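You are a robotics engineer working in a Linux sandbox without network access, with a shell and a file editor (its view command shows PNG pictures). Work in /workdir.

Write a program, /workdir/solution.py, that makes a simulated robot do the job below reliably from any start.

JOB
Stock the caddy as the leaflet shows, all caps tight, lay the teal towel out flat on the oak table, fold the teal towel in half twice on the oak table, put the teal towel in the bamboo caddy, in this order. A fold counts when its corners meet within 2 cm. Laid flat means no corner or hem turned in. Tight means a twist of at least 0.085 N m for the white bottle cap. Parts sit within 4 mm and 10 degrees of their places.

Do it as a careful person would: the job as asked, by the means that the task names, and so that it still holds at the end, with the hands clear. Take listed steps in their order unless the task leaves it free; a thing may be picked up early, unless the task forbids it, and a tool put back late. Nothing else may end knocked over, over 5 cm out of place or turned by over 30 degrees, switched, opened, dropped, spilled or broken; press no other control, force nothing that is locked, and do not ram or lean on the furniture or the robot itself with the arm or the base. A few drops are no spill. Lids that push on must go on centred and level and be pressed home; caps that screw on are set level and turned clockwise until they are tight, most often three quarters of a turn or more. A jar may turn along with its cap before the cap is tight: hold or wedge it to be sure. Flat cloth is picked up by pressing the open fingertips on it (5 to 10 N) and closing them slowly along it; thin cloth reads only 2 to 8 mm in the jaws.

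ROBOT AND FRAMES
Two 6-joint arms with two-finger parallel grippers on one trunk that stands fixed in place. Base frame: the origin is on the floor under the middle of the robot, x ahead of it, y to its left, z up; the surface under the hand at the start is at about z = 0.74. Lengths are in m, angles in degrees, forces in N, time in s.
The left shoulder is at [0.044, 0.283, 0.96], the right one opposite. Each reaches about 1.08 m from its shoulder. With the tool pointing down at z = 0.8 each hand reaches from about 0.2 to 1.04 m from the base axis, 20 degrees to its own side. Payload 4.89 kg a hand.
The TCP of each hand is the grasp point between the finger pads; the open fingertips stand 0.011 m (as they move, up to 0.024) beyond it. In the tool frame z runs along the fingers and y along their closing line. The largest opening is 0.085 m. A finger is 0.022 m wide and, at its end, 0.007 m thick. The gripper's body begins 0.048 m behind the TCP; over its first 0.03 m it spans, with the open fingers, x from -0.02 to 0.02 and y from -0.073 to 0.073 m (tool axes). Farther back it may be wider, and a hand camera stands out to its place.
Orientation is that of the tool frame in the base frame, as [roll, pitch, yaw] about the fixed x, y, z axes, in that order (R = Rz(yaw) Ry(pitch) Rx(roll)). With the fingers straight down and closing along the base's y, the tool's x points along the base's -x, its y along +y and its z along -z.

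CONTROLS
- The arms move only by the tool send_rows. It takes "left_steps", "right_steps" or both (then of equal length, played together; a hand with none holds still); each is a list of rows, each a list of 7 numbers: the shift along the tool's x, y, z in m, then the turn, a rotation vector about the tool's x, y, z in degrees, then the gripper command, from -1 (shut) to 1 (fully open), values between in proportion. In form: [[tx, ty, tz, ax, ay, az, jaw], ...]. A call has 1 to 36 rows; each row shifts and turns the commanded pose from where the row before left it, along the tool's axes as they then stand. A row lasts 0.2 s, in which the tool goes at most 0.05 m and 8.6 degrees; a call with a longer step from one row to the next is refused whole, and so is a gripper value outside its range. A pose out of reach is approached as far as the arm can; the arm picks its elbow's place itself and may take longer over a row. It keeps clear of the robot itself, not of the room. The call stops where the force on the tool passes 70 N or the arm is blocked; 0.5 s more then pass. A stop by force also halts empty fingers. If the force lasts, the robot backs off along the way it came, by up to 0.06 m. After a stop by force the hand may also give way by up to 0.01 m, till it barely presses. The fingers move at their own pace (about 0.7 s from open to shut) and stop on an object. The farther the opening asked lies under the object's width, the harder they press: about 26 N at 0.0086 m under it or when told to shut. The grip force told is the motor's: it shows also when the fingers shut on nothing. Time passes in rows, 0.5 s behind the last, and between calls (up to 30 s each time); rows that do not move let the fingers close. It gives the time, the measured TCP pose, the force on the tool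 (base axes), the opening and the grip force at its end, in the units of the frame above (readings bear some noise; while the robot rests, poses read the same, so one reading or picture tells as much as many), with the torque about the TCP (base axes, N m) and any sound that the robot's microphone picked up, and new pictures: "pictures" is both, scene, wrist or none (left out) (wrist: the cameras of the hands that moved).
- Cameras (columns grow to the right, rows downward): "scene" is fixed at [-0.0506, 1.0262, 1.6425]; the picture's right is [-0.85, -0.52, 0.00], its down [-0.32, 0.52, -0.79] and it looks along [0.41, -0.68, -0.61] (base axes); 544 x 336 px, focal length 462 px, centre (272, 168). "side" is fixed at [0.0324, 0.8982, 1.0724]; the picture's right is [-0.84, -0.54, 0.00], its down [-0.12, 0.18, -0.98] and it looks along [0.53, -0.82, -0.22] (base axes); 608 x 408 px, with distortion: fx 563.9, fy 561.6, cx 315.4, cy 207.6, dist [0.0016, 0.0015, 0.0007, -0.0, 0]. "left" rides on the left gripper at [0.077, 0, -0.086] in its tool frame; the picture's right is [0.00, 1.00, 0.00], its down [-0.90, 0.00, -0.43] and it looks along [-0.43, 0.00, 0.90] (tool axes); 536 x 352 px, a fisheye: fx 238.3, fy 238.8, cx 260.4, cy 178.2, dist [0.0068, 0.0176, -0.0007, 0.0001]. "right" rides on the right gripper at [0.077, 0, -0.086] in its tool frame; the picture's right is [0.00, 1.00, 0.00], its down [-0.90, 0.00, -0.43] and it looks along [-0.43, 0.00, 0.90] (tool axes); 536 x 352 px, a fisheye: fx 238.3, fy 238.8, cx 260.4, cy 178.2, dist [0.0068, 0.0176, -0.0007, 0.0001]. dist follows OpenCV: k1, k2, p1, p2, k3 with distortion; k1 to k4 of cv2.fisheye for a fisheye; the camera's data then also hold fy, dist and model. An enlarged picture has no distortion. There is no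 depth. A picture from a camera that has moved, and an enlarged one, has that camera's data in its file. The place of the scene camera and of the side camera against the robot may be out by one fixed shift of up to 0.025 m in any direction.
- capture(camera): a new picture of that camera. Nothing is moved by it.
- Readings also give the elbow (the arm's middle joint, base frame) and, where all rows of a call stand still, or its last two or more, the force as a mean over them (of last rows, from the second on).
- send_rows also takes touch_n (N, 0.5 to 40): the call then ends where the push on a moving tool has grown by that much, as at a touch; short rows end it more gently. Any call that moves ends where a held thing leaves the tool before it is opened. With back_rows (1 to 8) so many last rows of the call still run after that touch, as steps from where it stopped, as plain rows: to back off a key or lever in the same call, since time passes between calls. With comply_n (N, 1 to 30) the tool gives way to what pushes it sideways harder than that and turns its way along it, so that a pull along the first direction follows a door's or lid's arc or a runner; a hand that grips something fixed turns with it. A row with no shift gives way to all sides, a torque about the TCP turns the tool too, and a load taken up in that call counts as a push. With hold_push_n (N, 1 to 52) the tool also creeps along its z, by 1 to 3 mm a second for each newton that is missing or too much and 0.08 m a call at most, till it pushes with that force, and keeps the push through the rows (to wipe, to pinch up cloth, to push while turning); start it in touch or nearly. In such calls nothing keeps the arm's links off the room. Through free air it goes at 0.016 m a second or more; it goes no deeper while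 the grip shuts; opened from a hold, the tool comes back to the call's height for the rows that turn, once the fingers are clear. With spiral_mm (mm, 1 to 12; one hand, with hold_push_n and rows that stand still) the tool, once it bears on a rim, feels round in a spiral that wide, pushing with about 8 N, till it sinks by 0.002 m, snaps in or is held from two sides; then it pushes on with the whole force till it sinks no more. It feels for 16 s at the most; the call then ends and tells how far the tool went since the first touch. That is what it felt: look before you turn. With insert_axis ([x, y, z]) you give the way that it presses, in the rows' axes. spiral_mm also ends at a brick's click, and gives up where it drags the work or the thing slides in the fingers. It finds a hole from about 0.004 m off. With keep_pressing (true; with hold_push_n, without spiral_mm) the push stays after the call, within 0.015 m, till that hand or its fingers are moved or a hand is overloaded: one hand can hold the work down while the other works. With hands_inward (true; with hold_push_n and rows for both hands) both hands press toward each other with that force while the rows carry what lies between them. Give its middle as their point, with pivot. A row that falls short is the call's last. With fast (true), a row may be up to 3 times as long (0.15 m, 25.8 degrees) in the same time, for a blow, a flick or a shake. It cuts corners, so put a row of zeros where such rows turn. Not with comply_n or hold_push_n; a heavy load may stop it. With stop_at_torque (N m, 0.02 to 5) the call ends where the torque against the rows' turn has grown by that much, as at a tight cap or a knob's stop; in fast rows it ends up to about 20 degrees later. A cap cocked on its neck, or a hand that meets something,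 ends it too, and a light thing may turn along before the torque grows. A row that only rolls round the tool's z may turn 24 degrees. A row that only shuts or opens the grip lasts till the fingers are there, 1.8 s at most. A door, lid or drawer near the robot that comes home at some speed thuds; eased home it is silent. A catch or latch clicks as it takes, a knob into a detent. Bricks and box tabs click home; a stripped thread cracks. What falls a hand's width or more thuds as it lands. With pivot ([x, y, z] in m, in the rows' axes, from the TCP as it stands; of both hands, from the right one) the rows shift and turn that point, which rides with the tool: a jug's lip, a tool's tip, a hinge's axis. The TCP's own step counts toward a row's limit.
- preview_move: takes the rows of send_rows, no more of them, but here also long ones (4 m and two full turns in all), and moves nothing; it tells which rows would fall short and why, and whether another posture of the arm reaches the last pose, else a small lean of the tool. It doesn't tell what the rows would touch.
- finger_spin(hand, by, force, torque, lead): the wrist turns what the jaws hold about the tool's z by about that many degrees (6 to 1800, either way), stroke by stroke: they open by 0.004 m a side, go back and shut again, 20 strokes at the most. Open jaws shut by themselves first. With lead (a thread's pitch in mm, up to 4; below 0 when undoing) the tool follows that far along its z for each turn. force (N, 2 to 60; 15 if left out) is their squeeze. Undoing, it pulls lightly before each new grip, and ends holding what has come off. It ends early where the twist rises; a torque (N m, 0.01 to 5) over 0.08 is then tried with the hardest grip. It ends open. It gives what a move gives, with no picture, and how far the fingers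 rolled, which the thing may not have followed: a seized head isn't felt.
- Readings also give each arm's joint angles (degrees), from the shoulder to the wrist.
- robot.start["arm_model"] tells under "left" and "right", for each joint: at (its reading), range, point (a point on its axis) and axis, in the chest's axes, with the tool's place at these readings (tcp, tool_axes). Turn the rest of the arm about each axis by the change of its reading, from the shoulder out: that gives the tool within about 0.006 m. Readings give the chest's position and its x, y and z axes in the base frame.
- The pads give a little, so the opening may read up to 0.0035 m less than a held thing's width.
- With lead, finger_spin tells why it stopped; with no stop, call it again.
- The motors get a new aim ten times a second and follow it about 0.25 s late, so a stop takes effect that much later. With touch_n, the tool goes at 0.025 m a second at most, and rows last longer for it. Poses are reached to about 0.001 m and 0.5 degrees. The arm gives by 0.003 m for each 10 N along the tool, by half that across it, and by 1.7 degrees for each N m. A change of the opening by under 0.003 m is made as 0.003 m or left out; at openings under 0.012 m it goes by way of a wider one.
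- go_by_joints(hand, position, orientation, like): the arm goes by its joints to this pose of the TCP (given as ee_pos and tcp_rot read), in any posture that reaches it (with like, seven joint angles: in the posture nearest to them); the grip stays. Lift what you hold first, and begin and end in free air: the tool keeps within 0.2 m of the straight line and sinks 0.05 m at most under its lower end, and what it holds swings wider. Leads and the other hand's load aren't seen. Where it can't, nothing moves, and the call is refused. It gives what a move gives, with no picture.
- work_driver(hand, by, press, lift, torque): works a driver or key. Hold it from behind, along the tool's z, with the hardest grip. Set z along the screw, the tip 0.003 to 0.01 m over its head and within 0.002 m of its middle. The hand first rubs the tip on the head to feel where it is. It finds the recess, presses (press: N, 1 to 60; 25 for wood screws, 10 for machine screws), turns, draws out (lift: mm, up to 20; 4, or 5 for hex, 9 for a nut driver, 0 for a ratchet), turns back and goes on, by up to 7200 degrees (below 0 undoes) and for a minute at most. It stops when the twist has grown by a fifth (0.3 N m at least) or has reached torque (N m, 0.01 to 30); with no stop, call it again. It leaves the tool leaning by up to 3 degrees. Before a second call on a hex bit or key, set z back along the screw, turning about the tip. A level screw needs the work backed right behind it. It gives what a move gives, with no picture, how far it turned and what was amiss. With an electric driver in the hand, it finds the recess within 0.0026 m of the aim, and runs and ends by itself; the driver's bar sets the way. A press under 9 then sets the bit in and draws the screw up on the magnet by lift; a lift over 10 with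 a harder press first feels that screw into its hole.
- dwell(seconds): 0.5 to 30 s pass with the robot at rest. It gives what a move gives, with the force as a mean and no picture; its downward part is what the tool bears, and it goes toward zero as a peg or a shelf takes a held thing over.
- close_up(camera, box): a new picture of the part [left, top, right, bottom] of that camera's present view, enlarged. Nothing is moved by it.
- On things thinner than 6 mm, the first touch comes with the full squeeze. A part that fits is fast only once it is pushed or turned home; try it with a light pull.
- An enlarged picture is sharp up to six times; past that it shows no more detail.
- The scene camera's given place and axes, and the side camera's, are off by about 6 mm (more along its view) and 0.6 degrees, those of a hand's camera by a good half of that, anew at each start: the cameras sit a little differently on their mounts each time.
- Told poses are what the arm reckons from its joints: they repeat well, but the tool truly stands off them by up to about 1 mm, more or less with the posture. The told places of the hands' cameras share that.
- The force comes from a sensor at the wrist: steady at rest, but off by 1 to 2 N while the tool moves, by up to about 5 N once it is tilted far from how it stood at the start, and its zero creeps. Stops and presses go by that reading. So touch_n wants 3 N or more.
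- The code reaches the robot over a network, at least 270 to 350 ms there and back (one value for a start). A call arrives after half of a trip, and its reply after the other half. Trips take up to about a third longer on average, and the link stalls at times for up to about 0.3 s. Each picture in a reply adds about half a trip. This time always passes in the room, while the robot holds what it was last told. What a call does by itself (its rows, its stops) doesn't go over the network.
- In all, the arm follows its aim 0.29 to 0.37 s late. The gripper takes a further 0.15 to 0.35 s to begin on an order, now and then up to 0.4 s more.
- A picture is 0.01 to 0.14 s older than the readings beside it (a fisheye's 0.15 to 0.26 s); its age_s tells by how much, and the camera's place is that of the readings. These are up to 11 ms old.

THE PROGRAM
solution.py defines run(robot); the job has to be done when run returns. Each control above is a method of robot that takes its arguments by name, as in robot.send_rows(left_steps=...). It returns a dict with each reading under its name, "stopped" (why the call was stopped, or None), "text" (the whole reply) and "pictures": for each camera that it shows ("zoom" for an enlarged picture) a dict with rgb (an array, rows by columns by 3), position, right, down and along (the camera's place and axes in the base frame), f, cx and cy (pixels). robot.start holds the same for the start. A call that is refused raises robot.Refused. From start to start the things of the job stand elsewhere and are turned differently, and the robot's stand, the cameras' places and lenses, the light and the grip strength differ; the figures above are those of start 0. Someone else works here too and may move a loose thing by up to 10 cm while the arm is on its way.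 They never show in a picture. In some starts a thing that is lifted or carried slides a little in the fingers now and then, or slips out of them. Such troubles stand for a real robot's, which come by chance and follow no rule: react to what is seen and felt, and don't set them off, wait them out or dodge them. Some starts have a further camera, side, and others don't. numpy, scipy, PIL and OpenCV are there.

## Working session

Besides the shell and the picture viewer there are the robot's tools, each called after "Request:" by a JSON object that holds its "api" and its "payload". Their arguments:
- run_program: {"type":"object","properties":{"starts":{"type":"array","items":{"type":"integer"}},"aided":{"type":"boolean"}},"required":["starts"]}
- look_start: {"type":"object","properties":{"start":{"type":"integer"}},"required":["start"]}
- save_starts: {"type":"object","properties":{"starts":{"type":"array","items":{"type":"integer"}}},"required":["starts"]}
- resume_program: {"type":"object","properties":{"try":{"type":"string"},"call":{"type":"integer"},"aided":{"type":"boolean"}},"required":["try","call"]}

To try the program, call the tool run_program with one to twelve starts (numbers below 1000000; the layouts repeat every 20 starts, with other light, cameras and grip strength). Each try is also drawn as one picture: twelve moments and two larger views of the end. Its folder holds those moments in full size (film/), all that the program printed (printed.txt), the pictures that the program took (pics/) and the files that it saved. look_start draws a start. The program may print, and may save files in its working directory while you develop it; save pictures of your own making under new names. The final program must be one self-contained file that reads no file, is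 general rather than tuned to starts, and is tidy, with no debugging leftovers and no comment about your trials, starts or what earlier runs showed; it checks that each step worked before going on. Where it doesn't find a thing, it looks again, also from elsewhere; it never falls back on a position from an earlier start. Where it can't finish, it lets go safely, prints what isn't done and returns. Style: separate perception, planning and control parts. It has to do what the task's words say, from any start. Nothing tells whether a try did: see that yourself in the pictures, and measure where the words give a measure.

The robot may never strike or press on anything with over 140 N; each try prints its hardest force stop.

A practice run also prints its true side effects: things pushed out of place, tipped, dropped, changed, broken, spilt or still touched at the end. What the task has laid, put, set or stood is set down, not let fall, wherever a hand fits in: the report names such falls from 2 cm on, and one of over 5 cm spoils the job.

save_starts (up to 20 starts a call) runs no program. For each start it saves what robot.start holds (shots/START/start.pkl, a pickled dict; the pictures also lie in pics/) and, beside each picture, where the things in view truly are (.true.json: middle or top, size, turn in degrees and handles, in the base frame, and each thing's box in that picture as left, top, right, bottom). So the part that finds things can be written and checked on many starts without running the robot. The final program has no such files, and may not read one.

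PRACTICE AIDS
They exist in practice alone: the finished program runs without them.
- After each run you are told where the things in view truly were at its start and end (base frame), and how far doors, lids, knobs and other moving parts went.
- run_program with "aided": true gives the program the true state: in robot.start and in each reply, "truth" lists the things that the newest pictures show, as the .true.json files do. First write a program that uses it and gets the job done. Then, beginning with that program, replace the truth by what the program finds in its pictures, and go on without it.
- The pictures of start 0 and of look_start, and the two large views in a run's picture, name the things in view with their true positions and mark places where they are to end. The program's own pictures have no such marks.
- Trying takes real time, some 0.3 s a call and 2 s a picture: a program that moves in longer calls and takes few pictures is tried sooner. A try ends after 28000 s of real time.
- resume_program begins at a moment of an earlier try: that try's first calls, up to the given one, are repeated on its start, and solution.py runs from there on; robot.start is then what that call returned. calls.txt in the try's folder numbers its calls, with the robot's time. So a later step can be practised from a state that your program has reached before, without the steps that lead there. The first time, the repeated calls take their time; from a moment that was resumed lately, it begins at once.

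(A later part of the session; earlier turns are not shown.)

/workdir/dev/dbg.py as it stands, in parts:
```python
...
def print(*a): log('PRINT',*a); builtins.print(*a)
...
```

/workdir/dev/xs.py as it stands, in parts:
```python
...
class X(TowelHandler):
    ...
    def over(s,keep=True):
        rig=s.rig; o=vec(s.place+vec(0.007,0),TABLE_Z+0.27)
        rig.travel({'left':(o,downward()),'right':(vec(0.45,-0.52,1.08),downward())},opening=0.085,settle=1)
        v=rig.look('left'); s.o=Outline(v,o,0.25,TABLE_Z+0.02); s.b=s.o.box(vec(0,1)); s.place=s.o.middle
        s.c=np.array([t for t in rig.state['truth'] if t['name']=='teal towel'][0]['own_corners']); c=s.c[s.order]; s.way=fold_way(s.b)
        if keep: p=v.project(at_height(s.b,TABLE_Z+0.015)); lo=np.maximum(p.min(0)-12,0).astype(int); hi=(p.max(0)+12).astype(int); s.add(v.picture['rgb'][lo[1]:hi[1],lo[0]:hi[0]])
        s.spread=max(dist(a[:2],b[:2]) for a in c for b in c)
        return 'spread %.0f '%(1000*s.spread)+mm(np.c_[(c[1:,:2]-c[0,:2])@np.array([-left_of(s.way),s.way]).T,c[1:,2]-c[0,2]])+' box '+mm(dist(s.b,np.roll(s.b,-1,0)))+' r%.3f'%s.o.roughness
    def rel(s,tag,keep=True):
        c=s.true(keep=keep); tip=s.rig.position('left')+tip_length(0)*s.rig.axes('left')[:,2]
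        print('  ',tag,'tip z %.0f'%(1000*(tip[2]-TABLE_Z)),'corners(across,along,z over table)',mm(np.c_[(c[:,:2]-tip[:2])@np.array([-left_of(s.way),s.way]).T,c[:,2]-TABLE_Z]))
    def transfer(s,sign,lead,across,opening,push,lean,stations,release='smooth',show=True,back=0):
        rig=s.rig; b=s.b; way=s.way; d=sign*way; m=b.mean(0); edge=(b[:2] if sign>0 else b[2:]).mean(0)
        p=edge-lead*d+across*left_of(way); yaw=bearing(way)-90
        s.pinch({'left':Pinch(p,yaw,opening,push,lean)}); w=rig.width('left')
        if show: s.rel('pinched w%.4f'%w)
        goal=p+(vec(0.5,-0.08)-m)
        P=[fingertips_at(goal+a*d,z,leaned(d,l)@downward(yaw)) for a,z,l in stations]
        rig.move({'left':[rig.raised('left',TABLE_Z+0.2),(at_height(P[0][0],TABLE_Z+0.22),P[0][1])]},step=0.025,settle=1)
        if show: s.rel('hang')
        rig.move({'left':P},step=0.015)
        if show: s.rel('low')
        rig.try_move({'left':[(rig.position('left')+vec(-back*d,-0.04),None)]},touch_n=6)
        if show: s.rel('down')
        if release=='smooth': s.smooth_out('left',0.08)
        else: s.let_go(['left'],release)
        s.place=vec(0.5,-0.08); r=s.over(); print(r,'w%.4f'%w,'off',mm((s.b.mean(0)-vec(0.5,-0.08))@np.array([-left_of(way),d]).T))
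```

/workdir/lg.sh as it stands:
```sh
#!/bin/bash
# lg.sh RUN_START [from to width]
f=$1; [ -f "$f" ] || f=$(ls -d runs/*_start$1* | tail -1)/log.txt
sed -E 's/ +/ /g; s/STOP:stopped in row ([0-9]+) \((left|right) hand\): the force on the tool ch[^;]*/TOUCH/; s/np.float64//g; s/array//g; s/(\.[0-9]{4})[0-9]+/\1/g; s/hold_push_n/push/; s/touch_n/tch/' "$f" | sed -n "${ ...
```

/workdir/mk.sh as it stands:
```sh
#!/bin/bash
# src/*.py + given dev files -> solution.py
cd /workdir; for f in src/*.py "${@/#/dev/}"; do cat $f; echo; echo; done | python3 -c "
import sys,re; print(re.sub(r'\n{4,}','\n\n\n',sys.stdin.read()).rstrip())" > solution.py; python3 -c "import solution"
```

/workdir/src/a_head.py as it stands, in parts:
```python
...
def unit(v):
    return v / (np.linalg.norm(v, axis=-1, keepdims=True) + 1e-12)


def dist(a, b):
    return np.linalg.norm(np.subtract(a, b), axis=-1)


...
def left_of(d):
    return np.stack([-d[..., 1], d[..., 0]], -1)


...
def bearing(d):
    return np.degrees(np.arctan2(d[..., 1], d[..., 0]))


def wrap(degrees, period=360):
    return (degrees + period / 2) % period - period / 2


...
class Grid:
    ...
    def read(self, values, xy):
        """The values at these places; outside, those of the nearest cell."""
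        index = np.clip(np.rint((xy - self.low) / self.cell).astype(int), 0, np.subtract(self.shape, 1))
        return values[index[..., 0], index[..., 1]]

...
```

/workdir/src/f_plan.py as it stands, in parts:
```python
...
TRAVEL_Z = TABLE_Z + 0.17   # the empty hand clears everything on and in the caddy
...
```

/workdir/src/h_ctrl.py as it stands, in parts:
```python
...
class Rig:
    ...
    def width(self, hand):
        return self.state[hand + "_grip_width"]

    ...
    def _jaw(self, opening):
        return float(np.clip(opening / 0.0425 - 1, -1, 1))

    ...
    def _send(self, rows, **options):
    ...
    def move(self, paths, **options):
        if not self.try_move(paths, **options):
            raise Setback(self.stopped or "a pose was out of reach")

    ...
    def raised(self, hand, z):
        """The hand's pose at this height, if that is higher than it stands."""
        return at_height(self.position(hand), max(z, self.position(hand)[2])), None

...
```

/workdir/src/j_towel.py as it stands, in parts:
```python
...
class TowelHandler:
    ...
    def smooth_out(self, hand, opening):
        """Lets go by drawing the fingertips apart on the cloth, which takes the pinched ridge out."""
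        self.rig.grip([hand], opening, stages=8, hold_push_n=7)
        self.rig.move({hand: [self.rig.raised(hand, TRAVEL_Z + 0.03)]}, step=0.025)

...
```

```bash
cd /workdir && for d in runs/038_start*; do echo "${d#*_start}: $(./lg.sh $d/log.txt | grep 'stop_at_torque=0.14' | head -4 | sed -E 's/^[0-9]+ t[0-9]+ l \[ ?[0-9.]+ +[0-9.]+ +([0-9.]+) ?\] (y-?[0-9]+) F\[[^,]*,[^,]*, ([-0-9.]+)\].* (g[0-9.]+) (push=[0-9]+) stop_at_torque=0.14 ?(STOP)?.*/\1 \2 \4 \5 \6;/' | tr '\n' ' ')"; done; ls runs/039_start29; ./lg.sh runs/038_start25/log.txt | grep -n -B7 -A3 "not in view" | cut -c1-150 | head -40
```

```text
20: 0.8637 y75 g32.0 push=20 STOP; 
21: 0.8688 y81 g43.1 push=20 STOP; 
24: 0.868 y79 g37.0 push=20 STOP; 
25: 0.8681 y71 g29.9 push=20 STOP; 
27: 0.8643 y84 g20.4 push=20 STOP; 
29: 0.8683 y82 g44.0 push=20 STOP; 
30: 0.8593 y70 g23.0 push=20 STOP; 0.8596 y89 g22.9 push=20 STOP; 0.8594 y89 g22.4 push=22 STOP; 0.8591 y89 g22.5 push=22 STOP; 
32: 0.8677 y88 g42.0 push=20 STOP; 
33: 0.8684 y84 g38.5 push=20 STOP; 
34: 0.8681 y94 g41.5 push=20 STOP; 
37: 0.8675 y77 g32.9 push=20 STOP; 
39: 0.8686 y78 g33.4 push=20 STOP; 
calls.txt
film
film.png
pics
printed.txt
solution.py
x.png
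152- CARRY 0.867
153-105 t192 l [ 0.6653 -0.0499 0.8887] y0 F[0.0, 0.1, 0.0] T-0.02 w0.0573 g29.9 
154-106 t196 l [0.5845 0.1706 0.8894] y89 F[0.2, -0.7, 0.2] T-0.01 w0.0573 g30.2 
155-107 look left
156- HOLD lid in [ 0.7 0. 21.8] fit [-2.4 0. 26.9] p17.5 centre [-0.3 0. 20.2] true [ 0.6 -0.5 15.4] 0 like 0.12
157- CADDY err [-0.3 0.2] -0.4 share 0.27 
158- CADDY err [-5.1 0.3] -0.6 share 0.44 
159:PRINT setback: the caddy is not in view
160-== recover
161-== set_aside
162- CARRY 0.875
--
183- CARRY 0.867
184-123 t227 l [0.5948 0.3089 0.8884] y0 F[-0.1, -0.2, 0.4] T-0.01 w0.0573 g29.9 
185-124 t231 l [0.583 0.1698 0.8887] y90 F[-0.2, 0.2, 0.5] T0.0 w0.0573 g29.4 
186-125 look left
187- HOLD lid in [ 0.7 0. 20.2] fit [-2.7 0. 26.2] p16.3 centre [-0.8 0. 19.5] true [ 0.7 0. 14.7] 1 like 0.11
188- CADDY err [-0.3 -1.5] 0.1 share 0.37 
189- CADDY err [-4.8 -0.7] -0.4 share 0.38 
190:PRINT setback: the caddy is not in view
191-== recover
192-== set_aside
193- CARRY 0.875
```

View /workdir/runs/039_start29/x.png

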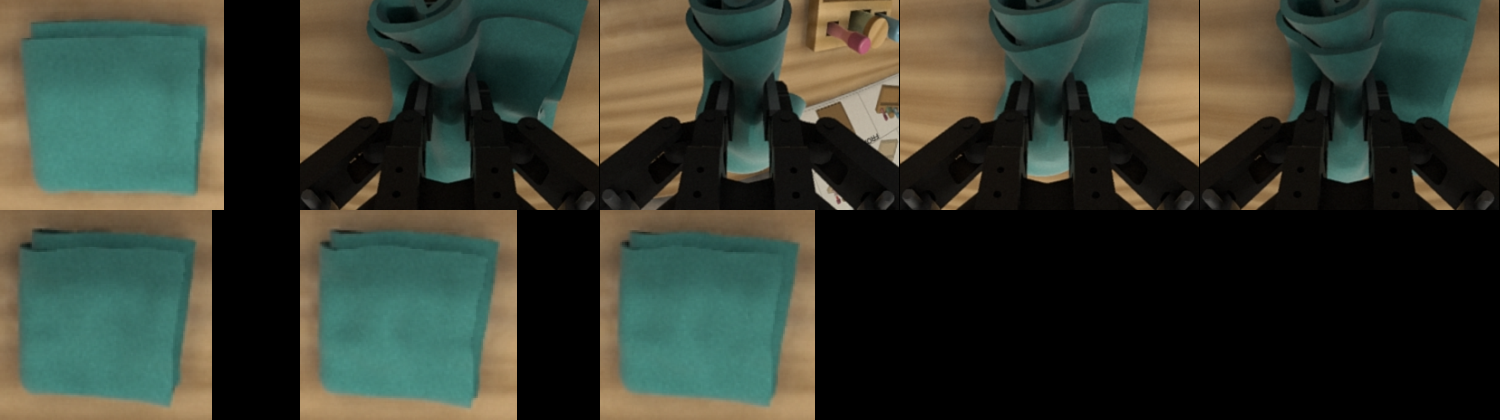

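```bash
cd /workdir && cat > dev/exp.py <<'E'
def run(robot):
    x=X(robot); print(x.over())
    for k in range(3):
        x.transfer(1,0.032,0.01,0.07,14,-14,[(-0.13,0.17,15),(-0.11,0.135,15),(-0.08,0.115,15),(-0.045,0.09,10),(-0.025,0.06,0),(-0.018,0.04,0)],show=k<2,release=0.05)
        if x.spread>0.03: break
E
./mk.sh xs.py exp.py && echo OK
```

```text
OK
```

Request:
{"api": "resume_program", "payload": {"try": "038_start29", "call": 224, "aided": true}}

```text
start 29: the program ran to its end; ended at 514 s after 20 calls; force stops 0; side effects: none; picture: runs/040_start29/film.png
truly, at the start (base frame, m): micellar water bottle middle [0.326, 0.535, 0.791], turned 147.0 degrees; cotton pad jar middle [0.565, 0.067, 0.773], turned 163.0 degrees; face brush middle [0.491, 0.446, 0.787], turned 22.0 degrees; white bottle cap middle [0.411, 0.519, 0.749], turned 2.0 degrees; bamboo jar lid middle [0.531, 0.554, 0.747], turned 61.0 degrees; brush cover middle [0.615, 0.331, 0.753], turned -70.0 degrees; teal towel middle [0.531, -0.326, 0.76], its own corners [[0.543, -0.241, 0.743], [0.578, -0.367, 0.742], [0.569, -0.405, 0.782], [0.444, -0.23, 0.743]], 34% lying open; oak table top [0.588, 0.13, 0.74], turned -90.0 degrees; bamboo caddy top [0.388, 0.275, 0.75], turned -90.0 degrees; bamboo caddy middle [0.428, 0.275, 0.756], turned -90.0 degrees; leaflet middle [0.82, 0.349, 0.873], turned -90.0 degrees; dust cover middle [0.553, 0.645, 0.745], turned -90.0 degrees; purple colour pan middle [0.473, 0.645, 0.745], turned -90.0 degrees; orange colour pan middle [0.393, 0.645, 0.745], turned -90.0 degrees
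truly, at the end (base frame, m): micellar water bottle middle [0.535, 0.341, 0.801], turned 32.0 degrees; cotton pad jar middle [0.532, 0.275, 0.783], turned -107.0 degrees; face brush middle [0.534, 0.205, 0.797], turned 21.0 degrees; white bottle cap middle [0.535, 0.341, 0.849], turned 165.0 degrees; bamboo jar lid middle [0.532, 0.275, 0.815], turned -37.0 degrees; brush cover middle [0.534, 0.205, 0.839], turned -108.0 degrees; teal towel middle [0.498, -0.097, 0.756], its own corners [[0.452, -0.096, 0.743], [0.444, -0.011, 0.756], [0.431, -0.005, 0.747], [0.45, -0.006, 0.743]], 28% lying open; oak table top [0.588, 0.13, 0.74], turned -90.0 degrees; bamboo caddy top [0.388, 0.275, 0.75], turned -90.0 degrees; hair claw middle [0.468, -0.53, 0.792], turned -20.0 degrees; cream pot middle [0.358, -0.54, 0.785], turned -90.0 degrees; folded blue shorts middle [0.419, -0.595, 0.764], turned -89.0 degrees; folded purple shorts middle [0.411, -0.598, 0.748], turned -91.0 degrees; yellow dish middle [0.623, -0.52, 0.751], turned -90.0 degrees; bamboo caddy middle [0.428, 0.275, 0.756], turned -90.0 degrees
spread 13 [[-9,8,7],[-9,6,12],[1,-1,18]] box [143,149,146,143] r0.013
   pinched w0.0108 tip z 13 corners(across,along,z over table) [[-53,43,3],[-55,43,10],[-56,43,16],[-45,29,24]]
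   hang tip z 196 corners(across,along,z over table) [[-24,64,12],[-55,19,154],[-62,23,168],[-51,20,189]]
   low tip z 40 corners(across,along,z over table) [[-37,-32,3],[-55,23,3],[-62,27,13],[-46,28,38]]
   down tip z 17 corners(across,along,z over table) [[-37,-33,3],[-42,38,3],[-56,43,10],[-45,29,23]]
spread 93 [[-2,90,0],[-21,91,4],[-8,85,13]] box [142,191,141,139] r0.021 w0.0108 off [-5,-19]
```

```bash
cd /workdir; cp $(ls -d runs/*_start* | tail -1)/x.png v/x.png
```

```text
(no output)
```

View /workdir/v/x.png

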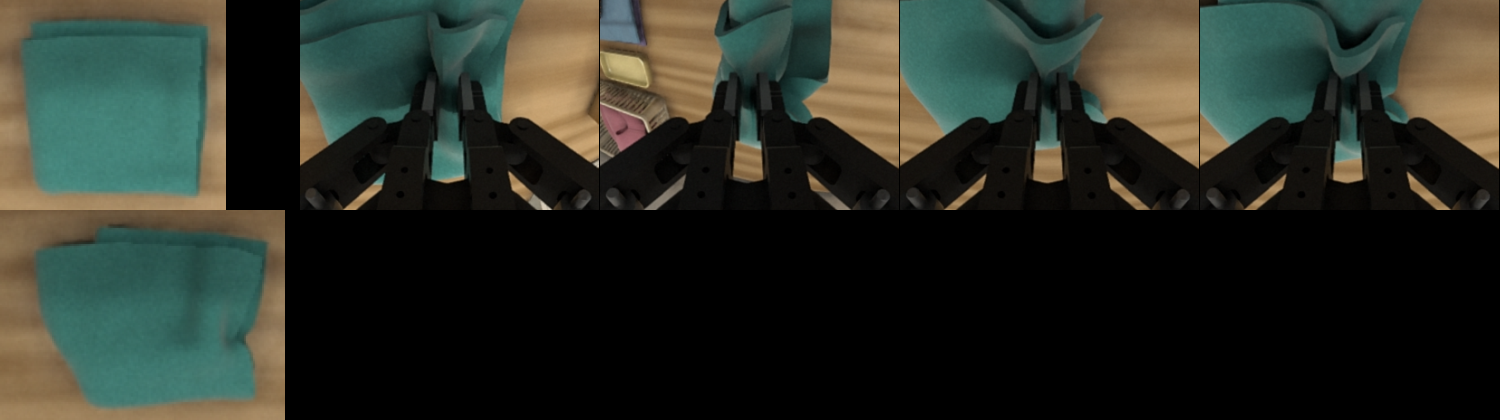

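```bash
cd /workdir
cat > dev/exp.py <<'E'
def run(robot):
    x=X(robot); print(x.over())
    for k in range(3):
        x.transfer(1,0.056,0.02,0.07,16,0,[(-0.09,0.14,0),(-0.09,0.10,0),(-0.06,0.085,-10),(-0.025,0.07,-30),(0.0,0.06,-45),(0.0,0.04,-45),(-0.005,0.025,-25),(-0.012,0.025,0)],show=k<2)
        if x.spread>0.03: break
E
./mk.sh xs.py exp.py && echo OK
```

```text
OK
```

Request:
{"api": "resume_program", "payload": {"try": "038_start29", "call": 224, "aided": true}}

```text
start 29: the program ran to its end; ended at 593 s after 47 calls; force stops 0; side effects: none; picture: runs/041_start29/film.png
truly, at the start (base frame, m): micellar water bottle middle [0.326, 0.535, 0.791], turned 147.0 degrees; cotton pad jar middle [0.565, 0.067, 0.773], turned 163.0 degrees; face brush middle [0.491, 0.446, 0.787], turned 22.0 degrees; white bottle cap middle [0.411, 0.519, 0.749], turned 2.0 degrees; bamboo jar lid middle [0.531, 0.554, 0.747], turned 61.0 degrees; brush cover middle [0.615, 0.331, 0.753], turned -70.0 degrees; teal towel middle [0.531, -0.326, 0.76], its own corners [[0.543, -0.241, 0.743], [0.578, -0.367, 0.742], [0.569, -0.405, 0.782], [0.444, -0.23, 0.743]], 34% lying open; oak table top [0.588, 0.13, 0.74], turned -90.0 degrees; bamboo caddy top [0.388, 0.275, 0.75], turned -90.0 degrees; bamboo caddy middle [0.428, 0.275, 0.756], turned -90.0 degrees; leaflet middle [0.82, 0.349, 0.873], turned -90.0 degrees; dust cover middle [0.553, 0.645, 0.745], turned -90.0 degrees; purple colour pan middle [0.473, 0.645, 0.745], turned -90.0 degrees; orange colour pan middle [0.393, 0.645, 0.745], turned -90.0 degrees
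truly, at the end (base frame, m): micellar water bottle middle [0.535, 0.341, 0.801], turned 32.0 degrees; cotton pad jar middle [0.532, 0.275, 0.783], turned -107.0 degrees; face brush middle [0.534, 0.205, 0.797], turned 21.0 degrees; white bottle cap middle [0.535, 0.341, 0.849], turned 165.0 degrees; bamboo jar lid middle [0.532, 0.275, 0.815], turned -37.0 degrees; brush cover middle [0.534, 0.205, 0.839], turned -108.0 degrees; teal towel middle [0.512, -0.096, 0.763], its own corners [[0.454, -0.05, 0.743], [0.445, -0.06, 0.763], [0.437, -0.05, 0.753], [0.446, -0.042, 0.747]], 16% lying open; oak table top [0.588, 0.13, 0.74], turned -90.0 degrees; bamboo caddy top [0.388, 0.275, 0.75], turned -90.0 degrees; hair claw middle [0.468, -0.53, 0.792], turned -20.0 degrees; cream pot middle [0.358, -0.54, 0.785], turned -90.0 degrees; folded blue shorts middle [0.419, -0.595, 0.764], turned -89.0 degrees; folded purple shorts middle [0.411, -0.598, 0.748], turned -91.0 degrees; yellow dish middle [0.623, -0.52, 0.751], turned -90.0 degrees; bamboo caddy middle [0.428, 0.275, 0.756], turned -90.0 degrees
spread 13 [[-9,8,7],[-9,6,12],[1,-1,18]] box [143,149,146,143] r0.013
   pinched w0.0168 tip z 12 corners(across,along,z over table) [[-42,28,2],[-50,36,8],[-50,35,14],[-38,27,18]]
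   hang tip z 196 corners(across,along,z over table) [[-39,6,156],[-50,17,163],[-51,25,176],[-37,29,194]]
   low tip z 26 corners(across,along,z over table) [[-32,42,3],[-47,39,8],[-51,32,15],[-36,30,25]]
   down tip z 23 corners(across,along,z over table) [[-31,43,3],[-46,41,8],[-50,34,15],[-36,30,25]]
spread 22 [[-15,-5,5],[-19,-12,9],[-7,-17,19]] box [148,121,145,133] r0.014 w0.0168 off [0,10]
   pinched w0.0192 tip z 13 corners(across,along,z over table) [[-35,43,3],[-50,40,9],[-53,33,14],[-39,29,20]]
   hang tip z 196 corners(across,along,z over table) [[-36,20,155],[-48,32,169],[-51,33,185],[-36,32,200]]
   low tip z 28 corners(across,along,z over table) [[-33,44,11],[-45,43,19],[-52,32,26],[-37,29,33]]
   down tip z 27 corners(across,along,z over table) [[-34,44,11],[-45,44,19],[-49,36,26],[-37,30,33]]
spread 17 [[-4,13,3],[-15,9,13],[-10,-3,27]] box [204,126,109,93] r0.013 w0.0192 off [-3,-1]
spread 18 [[-8,8,4],[-17,0,10],[-9,-10,20]] box [149,83,151,86] r0.013 w0.0204 off [6,-16]
```

```bash
cd /workdir; cp $(ls -d runs/*_start* | tail -1)/x.png v/x.png
```

```text
(no output)
```

View /workdir/v/x.png

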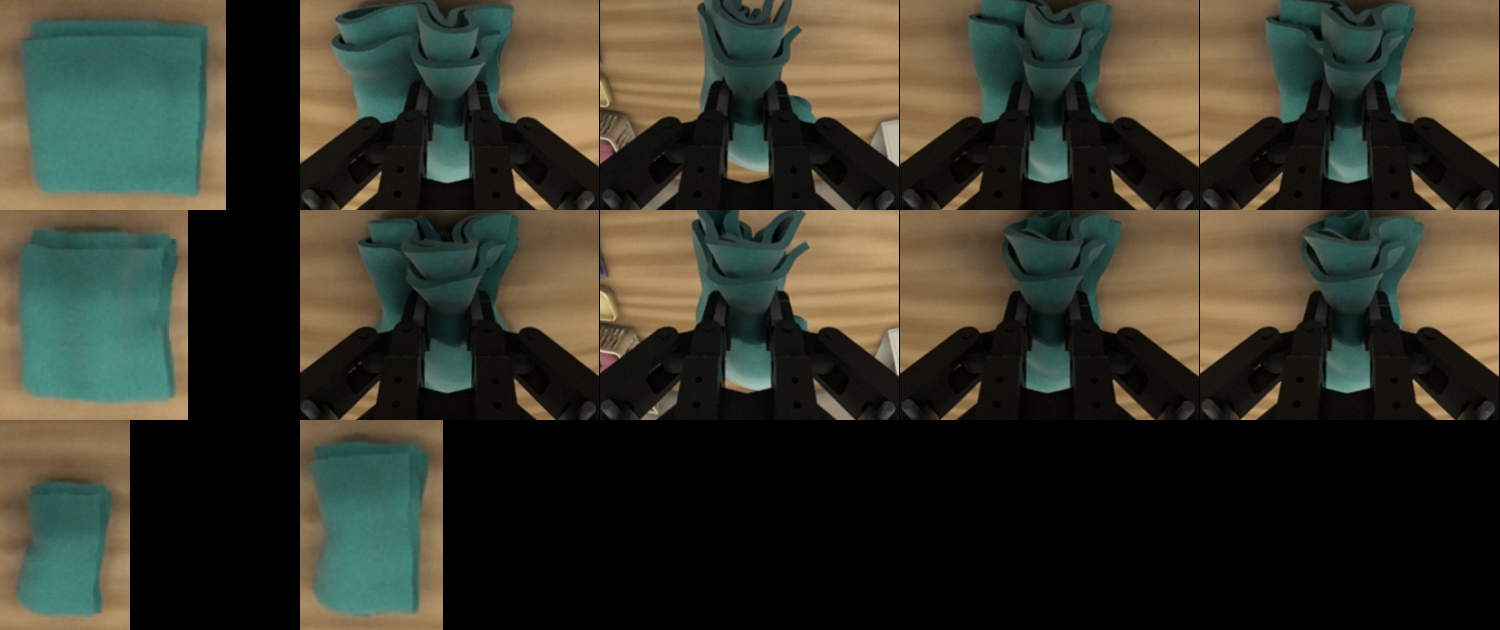

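```bash
cd /workdir && cat > dev/exp.py <<'E'
def run(robot):
    x=X(robot); print(x.over())
    for k,lead in enumerate((0.056,0.062,0.052,0.058,0.056)):
        x.transfer(1,lead,0.02,0.07,16,0,[(-0.10,0.14,0),(-0.10,0.095,0),(-0.07,0.075,0),(-0.03,0.062,0),(0.0,0.056,-8),(0.003,0.05,-22),(-0.004,0.03,-18),(0.004,0.025,0)],show=k<2)
        if x.spread>0.03: break
E
./mk.sh xs.py exp.py && echo OK
```

```text
OK
```

Request:
{"api": "resume_program", "payload": {"try": "038_start29", "call": 224, "aided": true}}

```text
start 29: the program ran to its end; ended at 653 s after 71 calls; force stops 0; side effects: none; picture: runs/042_start29/film.png
truly, at the start (base frame, m): micellar water bottle middle [0.326, 0.535, 0.791], turned 147.0 degrees; cotton pad jar middle [0.565, 0.067, 0.773], turned 163.0 degrees; face brush middle [0.491, 0.446, 0.787], turned 22.0 degrees; white bottle cap middle [0.411, 0.519, 0.749], turned 2.0 degrees; bamboo jar lid middle [0.531, 0.554, 0.747], turned 61.0 degrees; brush cover middle [0.615, 0.331, 0.753], turned -70.0 degrees; teal towel middle [0.531, -0.326, 0.76], its own corners [[0.543, -0.241, 0.743], [0.578, -0.367, 0.742], [0.569, -0.405, 0.782], [0.444, -0.23, 0.743]], 34% lying open; oak table top [0.588, 0.13, 0.74], turned -90.0 degrees; bamboo caddy top [0.388, 0.275, 0.75], turned -90.0 degrees; bamboo caddy middle [0.428, 0.275, 0.756], turned -90.0 degrees; leaflet middle [0.82, 0.349, 0.873], turned -90.0 degrees; dust cover middle [0.553, 0.645, 0.745], turned -90.0 degrees; purple colour pan middle [0.473, 0.645, 0.745], turned -90.0 degrees; orange colour pan middle [0.393, 0.645, 0.745], turned -90.0 degrees
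truly, at the end (base frame, m): micellar water bottle middle [0.535, 0.341, 0.801], turned 32.0 degrees; cotton pad jar middle [0.532, 0.275, 0.783], turned -107.0 degrees; face brush middle [0.534, 0.205, 0.797], turned 21.0 degrees; white bottle cap middle [0.535, 0.341, 0.849], turned 165.0 degrees; bamboo jar lid middle [0.532, 0.275, 0.815], turned -37.0 degrees; brush cover middle [0.534, 0.205, 0.839], turned -108.0 degrees; teal towel middle [0.501, -0.07, 0.763], its own corners [[0.467, -0.001, 0.743], [0.455, -0.008, 0.762], [0.451, 0.005, 0.753], [0.465, 0.011, 0.749]], 18% lying open; oak table top [0.588, 0.13, 0.74], turned -90.0 degrees; bamboo caddy top [0.388, 0.275, 0.75], turned -90.0 degrees; hair claw middle [0.468, -0.53, 0.792], turned -20.0 degrees; cream pot middle [0.358, -0.54, 0.785], turned -90.0 degrees; folded blue shorts middle [0.419, -0.595, 0.764], turned -89.0 degrees; folded purple shorts middle [0.411, -0.598, 0.748], turned -91.0 degrees; yellow dish middle [0.623, -0.52, 0.751], turned -90.0 degrees; bamboo caddy middle [0.428, 0.275, 0.756], turned -90.0 degrees
spread 13 [[-9,8,7],[-9,6,12],[1,-1,18]] box [143,149,146,143] r0.013
   pinched w0.0168 tip z 12 corners(across,along,z over table) [[-42,29,2],[-49,38,8],[-49,37,14],[-38,28,18]]
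   hang tip z 196 corners(across,along,z over table) [[-40,4,158],[-52,18,163],[-51,25,175],[-39,28,194]]
   low tip z 26 corners(across,along,z over table) [[-36,31,3],[-47,34,6],[-52,27,12],[-37,29,23]]
   down tip z 20 corners(across,along,z over table) [[-37,34,3],[-48,37,7],[-52,30,12],[-37,29,21]]
spread 19 [[-14,1,6],[-18,-5,10],[-7,-14,18]] box [148,129,144,127] r0.014 w0.0168 off [0,17]
   pinched w0.0192 tip z 12 corners(across,along,z over table) [[-30,48,3],[-42,51,8],[-45,48,13],[-35,36,19]]
   hang tip z 196 corners(across,along,z over table) [[-34,20,154],[-43,32,156],[-49,36,171],[-34,36,191]]
   low tip z 26 corners(across,along,z over table) [[-30,39,3],[-39,48,6],[-47,41,10],[-33,36,23]]
   down tip z 22 corners(across,along,z over table) [[-29,42,3],[-39,50,7],[-46,43,10],[-33,36,22]]
spread 19 [[-11,6,6],[-19,-1,10],[-8,-10,18]] box [150,100,148,104] r0.013 w0.0192 off [-2,12]
spread 21 [[-11,5,5],[-20,-2,10],[-13,-16,19]] box [150,90,150,102] r0.013 w0.0224 off [-3,8]
spread 19 [[-9,8,6],[-19,-1,10],[-10,-11,19]] box [148,99,151,109] r0.012 w0.0231 off [-2,7]
spread 21 [[-6,10,6],[-17,0,10],[-9,-11,19]] box [152,95,146,107] r0.011 w0.0227 off [-1,10]
```

```bash
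cd /workdir; cp $(ls -d runs/*_start* | tail -1)/x.png v/x.png
```

```text
(no output)
```

View /workdir/v/x.png

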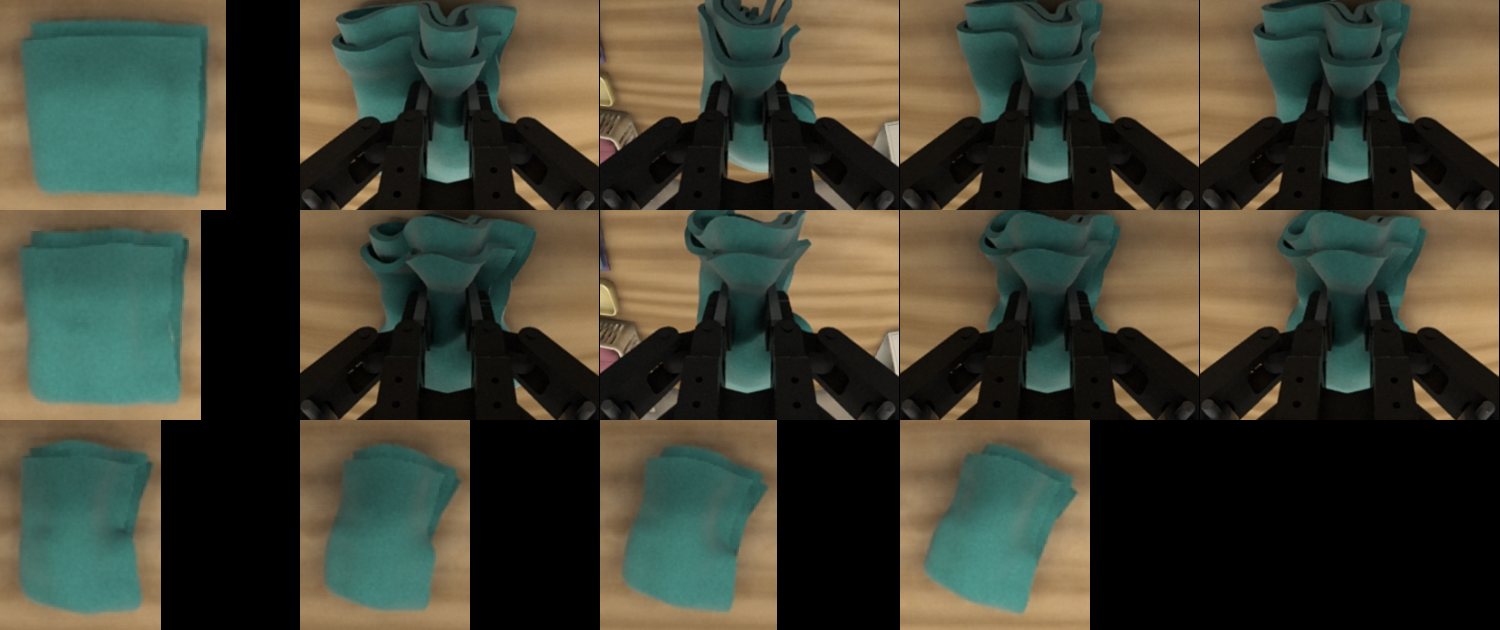

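```bash
cd /workdir && python3 - <<'E'
s=open('dev/xs.py').read()
s=s.replace("show=True,back=0):","show=True,back=0,slide=0,top=0.08,rp=7):")
s=s.replace("        if release=='smooth': s.smooth_out('left',0.08)\n","""        if release=='smooth':
            rig.aims['left']=top; rig._send({'left':[[0,sign*slide/8,0,0,0,0,rig._jaw(o)] for o in np.linspace(rig.width('left'),top,9)[1:]]},hold_push_n=rp)
            if show: s.rel('open')
            rig.move({'left':[rig.raised('left',TRAVEL_Z+0.03)]},step=0.025)
""")
open('dev/xs.py','w').write(s)
E
cat > dev/exp.py <<'E'
def run(robot):
    x=X(robot); print(x.over())
    for k,lead in enumerate((0.056,0.060,0.053,0.056)):
        x.transfer(1,lead,0.02,0.07,16,0,[(-0.115,0.14,0),(-0.115,0.10,0),(-0.085,0.08,0),(-0.045,0.064,0),(-0.018,0.056,-8),(-0.015,0.05,-22),(-0.02,0.03,-20),(-0.015,0.022,-12),(0.0,0.022,0)],show=k<1,slide=0.012)
        if x.spread>0.03 or dist(x.b[1],x.b[2])<0.12: break
E
./mk.sh xs.py exp.py && echo OK
```

```text
OK
```

Request:
{"api": "resume_program", "payload": {"try": "038_start29", "call": 224, "aided": true}}

```text
start 29: the program ran to its end; ended at 515 s after 20 calls; force stops 0; side effects: none; picture: runs/043_start29/film.png
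truly, at the start (base frame, m): micellar water bottle middle [0.326, 0.535, 0.791], turned 147.0 degrees; cotton pad jar middle [0.565, 0.067, 0.773], turned 163.0 degrees; face brush middle [0.491, 0.446, 0.787], turned 22.0 degrees; white bottle cap middle [0.411, 0.519, 0.749], turned 2.0 degrees; bamboo jar lid middle [0.531, 0.554, 0.747], turned 61.0 degrees; brush cover middle [0.615, 0.331, 0.753], turned -70.0 degrees; teal towel middle [0.531, -0.326, 0.76], its own corners [[0.543, -0.241, 0.743], [0.578, -0.367, 0.742], [0.569, -0.405, 0.782], [0.444, -0.23, 0.743]], 34% lying open; oak table top [0.588, 0.13, 0.74], turned -90.0 degrees; bamboo caddy top [0.388, 0.275, 0.75], turned -90.0 degrees; bamboo caddy middle [0.428, 0.275, 0.756], turned -90.0 degrees; leaflet middle [0.82, 0.349, 0.873], turned -90.0 degrees; dust cover middle [0.553, 0.645, 0.745], turned -90.0 degrees; purple colour pan middle [0.473, 0.645, 0.745], turned -90.0 degrees; orange colour pan middle [0.393, 0.645, 0.745], turned -90.0 degrees
truly, at the end (base frame, m): micellar water bottle middle [0.535, 0.341, 0.801], turned 32.0 degrees; cotton pad jar middle [0.532, 0.275, 0.783], turned -107.0 degrees; face brush middle [0.534, 0.205, 0.797], turned 21.0 degrees; white bottle cap middle [0.535, 0.341, 0.849], turned 165.0 degrees; bamboo jar lid middle [0.532, 0.275, 0.815], turned -37.0 degrees; brush cover middle [0.534, 0.205, 0.839], turned -108.0 degrees; teal towel middle [0.501, -0.072, 0.758], its own corners [[0.437, -0.067, 0.743], [0.441, -0.017, 0.757], [0.429, -0.016, 0.748], [0.431, -0.009, 0.743]], 22% lying open; oak table top [0.588, 0.13, 0.74], turned -90.0 degrees; bamboo caddy top [0.388, 0.275, 0.75], turned -90.0 degrees; hair claw middle [0.468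, -0.53, 0.792], turned -20.0 degrees; cream pot middle [0.358, -0.54, 0.785], turned -90.0 degrees; folded blue shorts middle [0.419, -0.595, 0.764], turned -89.0 degrees; folded purple shorts middle [0.411, -0.598, 0.748], turned -91.0 degrees; yellow dish middle [0.623, -0.52, 0.751], turned -90.0 degrees; bamboo caddy middle [0.428, 0.275, 0.756], turned -90.0 degrees
spread 13 [[-9,8,7],[-9,6,12],[1,-1,18]] box [144,148,145,143] r0.013
   pinched w0.0179 tip z 12 corners(across,along,z over table) [[-42,36,3],[-47,42,9],[-48,38,15],[-35,31,19]]
   hang tip z 196 corners(across,along,z over table) [[-43,11,149],[-51,28,166],[-52,27,181],[-36,30,194]]
   low tip z 23 corners(across,along,z over table) [[-45,-3,2],[-51,35,3],[-52,28,11],[-35,31,21]]
   down tip z 21 corners(across,along,z over table) [[-44,-5,2],[-50,37,3],[-51,30,11],[-35,30,19]]
   open tip z 10 corners(across,along,z over table) [[-45,-16,3],[-51,42,3],[-53,35,8],[-41,34,18]]
spread 58 [[-8,58,0],[-9,51,5],[3,50,14]] box [145,115,147,134] r0.017 w0.0179 off [0,6]
```

```bash
cd /workdir; cp $(ls -d runs/*_start* | tail -1)/x.png v/x.png
```

```text
(no output)
```

View /workdir/v/x.png

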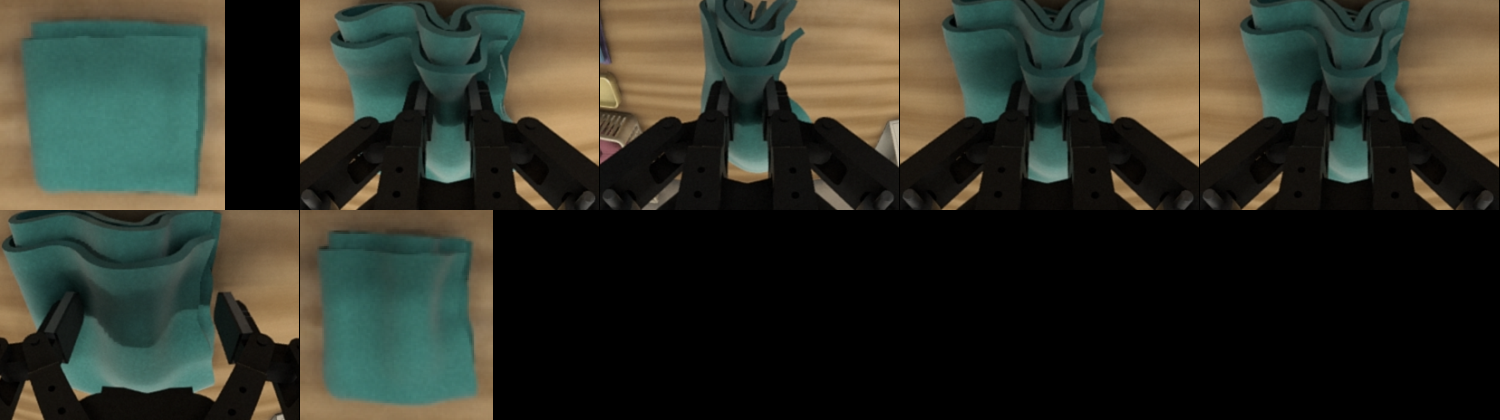

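```bash
cd /workdir && cat > dev/exp.py <<'E'
def run(robot):
    x=X(robot); print(x.over())
    for k,lead in enumerate((0.056,0.060,0.052,0.056)):
        x.transfer(-1,lead,0.01,0.07,16,0,[(-0.12,0.15,20),(-0.10,0.115,25),(-0.07,0.085,20),(-0.045,0.06,10),(-0.033,0.04,-5),(-0.028,0.022,-10),(0,0.02,0)],show=k<2)
        if x.spread>0.03 or dist(x.b[1],x.b[2])<0.12: break
E
./mk.sh xs.py exp.py && echo OK
```

```text
OK
```

Request:
{"api": "resume_program", "payload": {"try": "038_start29", "call": 224, "aided": true}}

```text
start 29: the program ran to its end; ended at 519 s after 20 calls; force stops 0; side effects: none; picture: runs/044_start29/film.png
truly, at the start (base frame, m): micellar water bottle middle [0.326, 0.535, 0.791], turned 147.0 degrees; cotton pad jar middle [0.565, 0.067, 0.773], turned 163.0 degrees; face brush middle [0.491, 0.446, 0.787], turned 22.0 degrees; white bottle cap middle [0.411, 0.519, 0.749], turned 2.0 degrees; bamboo jar lid middle [0.531, 0.554, 0.747], turned 61.0 degrees; brush cover middle [0.615, 0.331, 0.753], turned -70.0 degrees; teal towel middle [0.531, -0.326, 0.76], its own corners [[0.543, -0.241, 0.743], [0.578, -0.367, 0.742], [0.569, -0.405, 0.782], [0.444, -0.23, 0.743]], 34% lying open; oak table top [0.588, 0.13, 0.74], turned -90.0 degrees; bamboo caddy top [0.388, 0.275, 0.75], turned -90.0 degrees; bamboo caddy middle [0.428, 0.275, 0.756], turned -90.0 degrees; leaflet middle [0.82, 0.349, 0.873], turned -90.0 degrees; dust cover middle [0.553, 0.645, 0.745], turned -90.0 degrees; purple colour pan middle [0.473, 0.645, 0.745], turned -90.0 degrees; orange colour pan middle [0.393, 0.645, 0.745], turned -90.0 degrees
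truly, at the end (base frame, m): micellar water bottle middle [0.535, 0.341, 0.801], turned 32.0 degrees; cotton pad jar middle [0.532, 0.275, 0.783], turned -107.0 degrees; face brush middle [0.534, 0.205, 0.797], turned 21.0 degrees; white bottle cap middle [0.535, 0.341, 0.849], turned 165.0 degrees; bamboo jar lid middle [0.532, 0.275, 0.815], turned -37.0 degrees; brush cover middle [0.534, 0.205, 0.839], turned -108.0 degrees; teal towel middle [0.503, -0.074, 0.754], its own corners [[0.44, -0.028, 0.743], [0.446, -0.005, 0.764], [0.435, 0.005, 0.756], [0.44, 0.004, 0.743]], 26% lying open; oak table top [0.588, 0.13, 0.74], turned -90.0 degrees; bamboo caddy top [0.388, 0.275, 0.75], turned -90.0 degrees; hair claw middle [0.468, -0.53, 0.792], turned -20.0 degrees; cream pot middle [0.358, -0.54, 0.785], turned -90.0 degrees; folded blue shorts middle [0.419, -0.595, 0.764], turned -89.0 degrees; folded purple shorts middle [0.411, -0.598, 0.748], turned -91.0 degrees; yellow dish middle [0.623, -0.52, 0.751], turned -90.0 degrees; bamboo caddy middle [0.428, 0.275, 0.756], turned -90.0 degrees
spread 13 [[-9,8,7],[-9,6,12],[1,-1,18]] box [143,149,146,143] r0.013
   pinched w0.0175 tip z 11 corners(across,along,z over table) [[-51,70,3],[-58,78,12],[-58,77,18],[-39,68,27]]
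   hang tip z 197 corners(across,along,z over table) [[-55,3,118],[-56,24,120],[-64,32,136],[-50,37,155]]
   low tip z 21 corners(across,along,z over table) [[-52,47,3],[-54,77,5],[-61,76,21],[-46,64,29]]
   down tip z 16 corners(across,along,z over table) [[-52,47,3],[-53,78,6],[-60,76,22],[-46,63,29]]
   open tip z 5 corners(across,along,z over table) [[-51,69,3],[-52,99,4],[-57,100,17],[-46,89,27]]
spread 33 [[-3,32,0],[-8,32,13],[4,23,21]] box [150,143,139,140] r0.015 w0.0175 off [1,-2]
```

```bash
cd /workdir; cp $(ls -d runs/*_start* | tail -1)/x.png v/x.png
```

```text
(no output)
```

View /workdir/v/x.png

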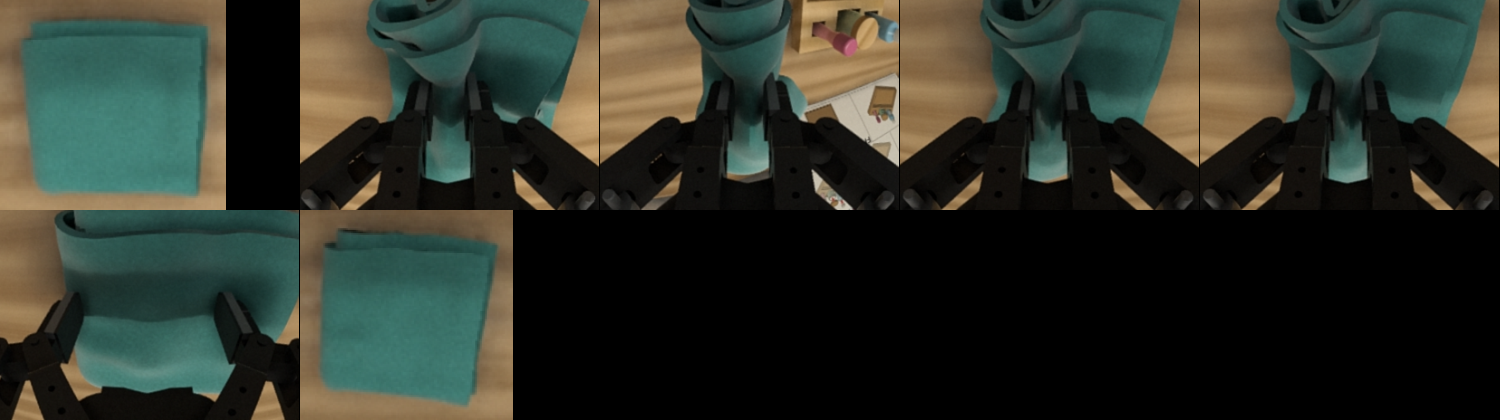

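```bash
cd /workdir && python3 - <<'E'
s=open('dev/xs.py').read()
s=s.replace("p=edge-lead*d+across*left_of(way); yaw=bearing(way)-90\n","""p=edge-lead*d+across*left_of(way); yaw=bearing(way)-90
        if sign==2: sign=1; d=unit(way+left_of(way)); p=b[1]-lead*d+across*left_of(d); yaw=bearing(d)-90
""")
s=s.replace("np.array([-left_of(way),d]).T))","np.array([-left_of(way),way]).T),'turn %.0f'%wrap(bearing(s.way)-bearing(way)))")
open('dev/xs.py','w').write(s)
E
cat > dev/exp.py <<'E'
def run(robot):
    x=X(robot); print(x.over())
    for k,lead in enumerate((0.062,0.066,0.058,0.062)):
        x.transfer(2,lead,0.0,0.07,16,0,[(-0.15,0.18,10),(-0.13,0.145,15),(-0.10,0.12,15),(-0.06,0.09,10),(-0.02,0.06,0),(0.0,0.045,-10),(0,0.025,-5)],show=k<2)
        if x.spread>0.03 or dist(x.b[1],x.b[2])<0.12: break
E
./mk.sh xs.py exp.py && echo OK
```

```text
OK
```

Request:
{"api": "resume_program", "payload": {"try": "038_start29", "call": 224, "aided": true}}

```text
start 29: the program ran to its end; ended at 555 s after 37 calls; force stops 0; side effects: none; picture: runs/045_start29/film.png
truly, at the start (base frame, m): micellar water bottle middle [0.326, 0.535, 0.791], turned 147.0 degrees; cotton pad jar middle [0.565, 0.067, 0.773], turned 163.0 degrees; face brush middle [0.491, 0.446, 0.787], turned 22.0 degrees; white bottle cap middle [0.411, 0.519, 0.749], turned 2.0 degrees; bamboo jar lid middle [0.531, 0.554, 0.747], turned 61.0 degrees; brush cover middle [0.615, 0.331, 0.753], turned -70.0 degrees; teal towel middle [0.531, -0.326, 0.76], its own corners [[0.543, -0.241, 0.743], [0.578, -0.367, 0.742], [0.569, -0.405, 0.782], [0.444, -0.23, 0.743]], 34% lying open; oak table top [0.588, 0.13, 0.74], turned -90.0 degrees; bamboo caddy top [0.388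, 0.275, 0.75], turned -90.0 degrees; bamboo caddy middle [0.428, 0.275, 0.756], turned -90.0 degrees; leaflet middle [0.82, 0.349, 0.873], turned -90.0 degrees; dust cover middle [0.553, 0.645, 0.745], turned -90.0 degrees; purple colour pan middle [0.473, 0.645, 0.745], turned -90.0 degrees; orange colour pan middle [0.393, 0.645, 0.745], turned -90.0 degrees
truly, at the end (base frame, m): micellar water bottle middle [0.535, 0.341, 0.801], turned 32.0 degrees; cotton pad jar middle [0.532, 0.275, 0.783], turned -107.0 degrees; face brush middle [0.534, 0.205, 0.797], turned 21.0 degrees; white bottle cap middle [0.535, 0.341, 0.849], turned 165.0 degrees; bamboo jar lid middle [0.532, 0.275, 0.815], turned -37.0 degrees; brush cover middle [0.534, 0.205, 0.839], turned -108.0 degrees; teal towel middle [0.51, -0.083, 0.755], its own corners [[0.522, -0.081, 0.743], [0.442, -0.025, 0.759], [0.437, -0.024, 0.75], [0.438, -0.025, 0.744]], 25% lying open; oak table top [0.588, 0.13, 0.74], turned -90.0 degrees; bamboo caddy top [0.388, 0.275, 0.75], turned -90.0 degrees; hair claw middle [0.468, -0.53, 0.792], turned -20.0 degrees; cream pot middle [0.358, -0.54, 0.785], turned -90.0 degrees; folded blue shorts middle [0.419, -0.595, 0.764], turned -89.0 degrees; folded purple shorts middle [0.411, -0.598, 0.748], turned -91.0 degrees; yellow dish middle [0.623, -0.52, 0.751], turned -90.0 degrees; bamboo caddy middle [0.428, 0.275, 0.756], turned -90.0 degrees
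spread 13 [[-9,8,7],[-9,6,12],[1,-1,18]] box [144,149,145,143] r0.013
   pinched w0.0123 tip z 11 corners(across,along,z over table) [[-11,16,1],[-20,24,3],[-20,22,9],[-12,18,12]]
   hang tip z 196 corners(across,along,z over table) [[13,19,155],[-7,22,161],[-12,19,169],[-10,18,185]]
   low tip z 25 corners(across,along,z over table) [[-3,41,3],[-18,33,9],[-17,27,14],[-11,21,21]]
   down tip z 16 corners(across,along,z over table) [[-7,44,3],[-20,33,10],[-18,27,15],[-11,20,18]]
   open tip z 9 corners(across,along,z over table) [[-24,33,3],[-32,25,9],[-31,24,15],[-28,26,21]]
spread 12 [[-10,-7,7],[-8,-8,13],[-6,-6,19]] box [130,134,147,149] r0.014 w0.0123 off [9,-4] turn 2
   pinched w0.0144 tip z 11 corners(across,along,z over table) [[-22,36,3],[-31,30,7],[-29,28,13],[-25,26,23]]
   hang tip z 197 corners(across,along,z over table) [[5,11,146],[-11,13,150],[-19,18,159],[-21,25,173]]
   low tip z 24 corners(across,along,z over table) [[21,6,2],[-29,30,3],[-32,31,9],[-22,34,14]]
   down tip z 18 corners(across,along,z over table) [[21,5,2],[-30,31,4],[-30,32,10],[-25,32,17]]
   open tip z 7 corners(across,along,z over table) [[39,-14,2],[-45,44,4],[-46,45,10],[-40,43,19]]
spread 102 [[-83,57,1],[-84,58,7],[-79,57,16]] box [139,134,145,152] r0.015 w0.0144 off [6,-5] turn -1
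```

```bash
cd /workdir; cp $(ls -d runs/*_start* | tail -1)/x.png v/x.png
```

```text
(no output)
```

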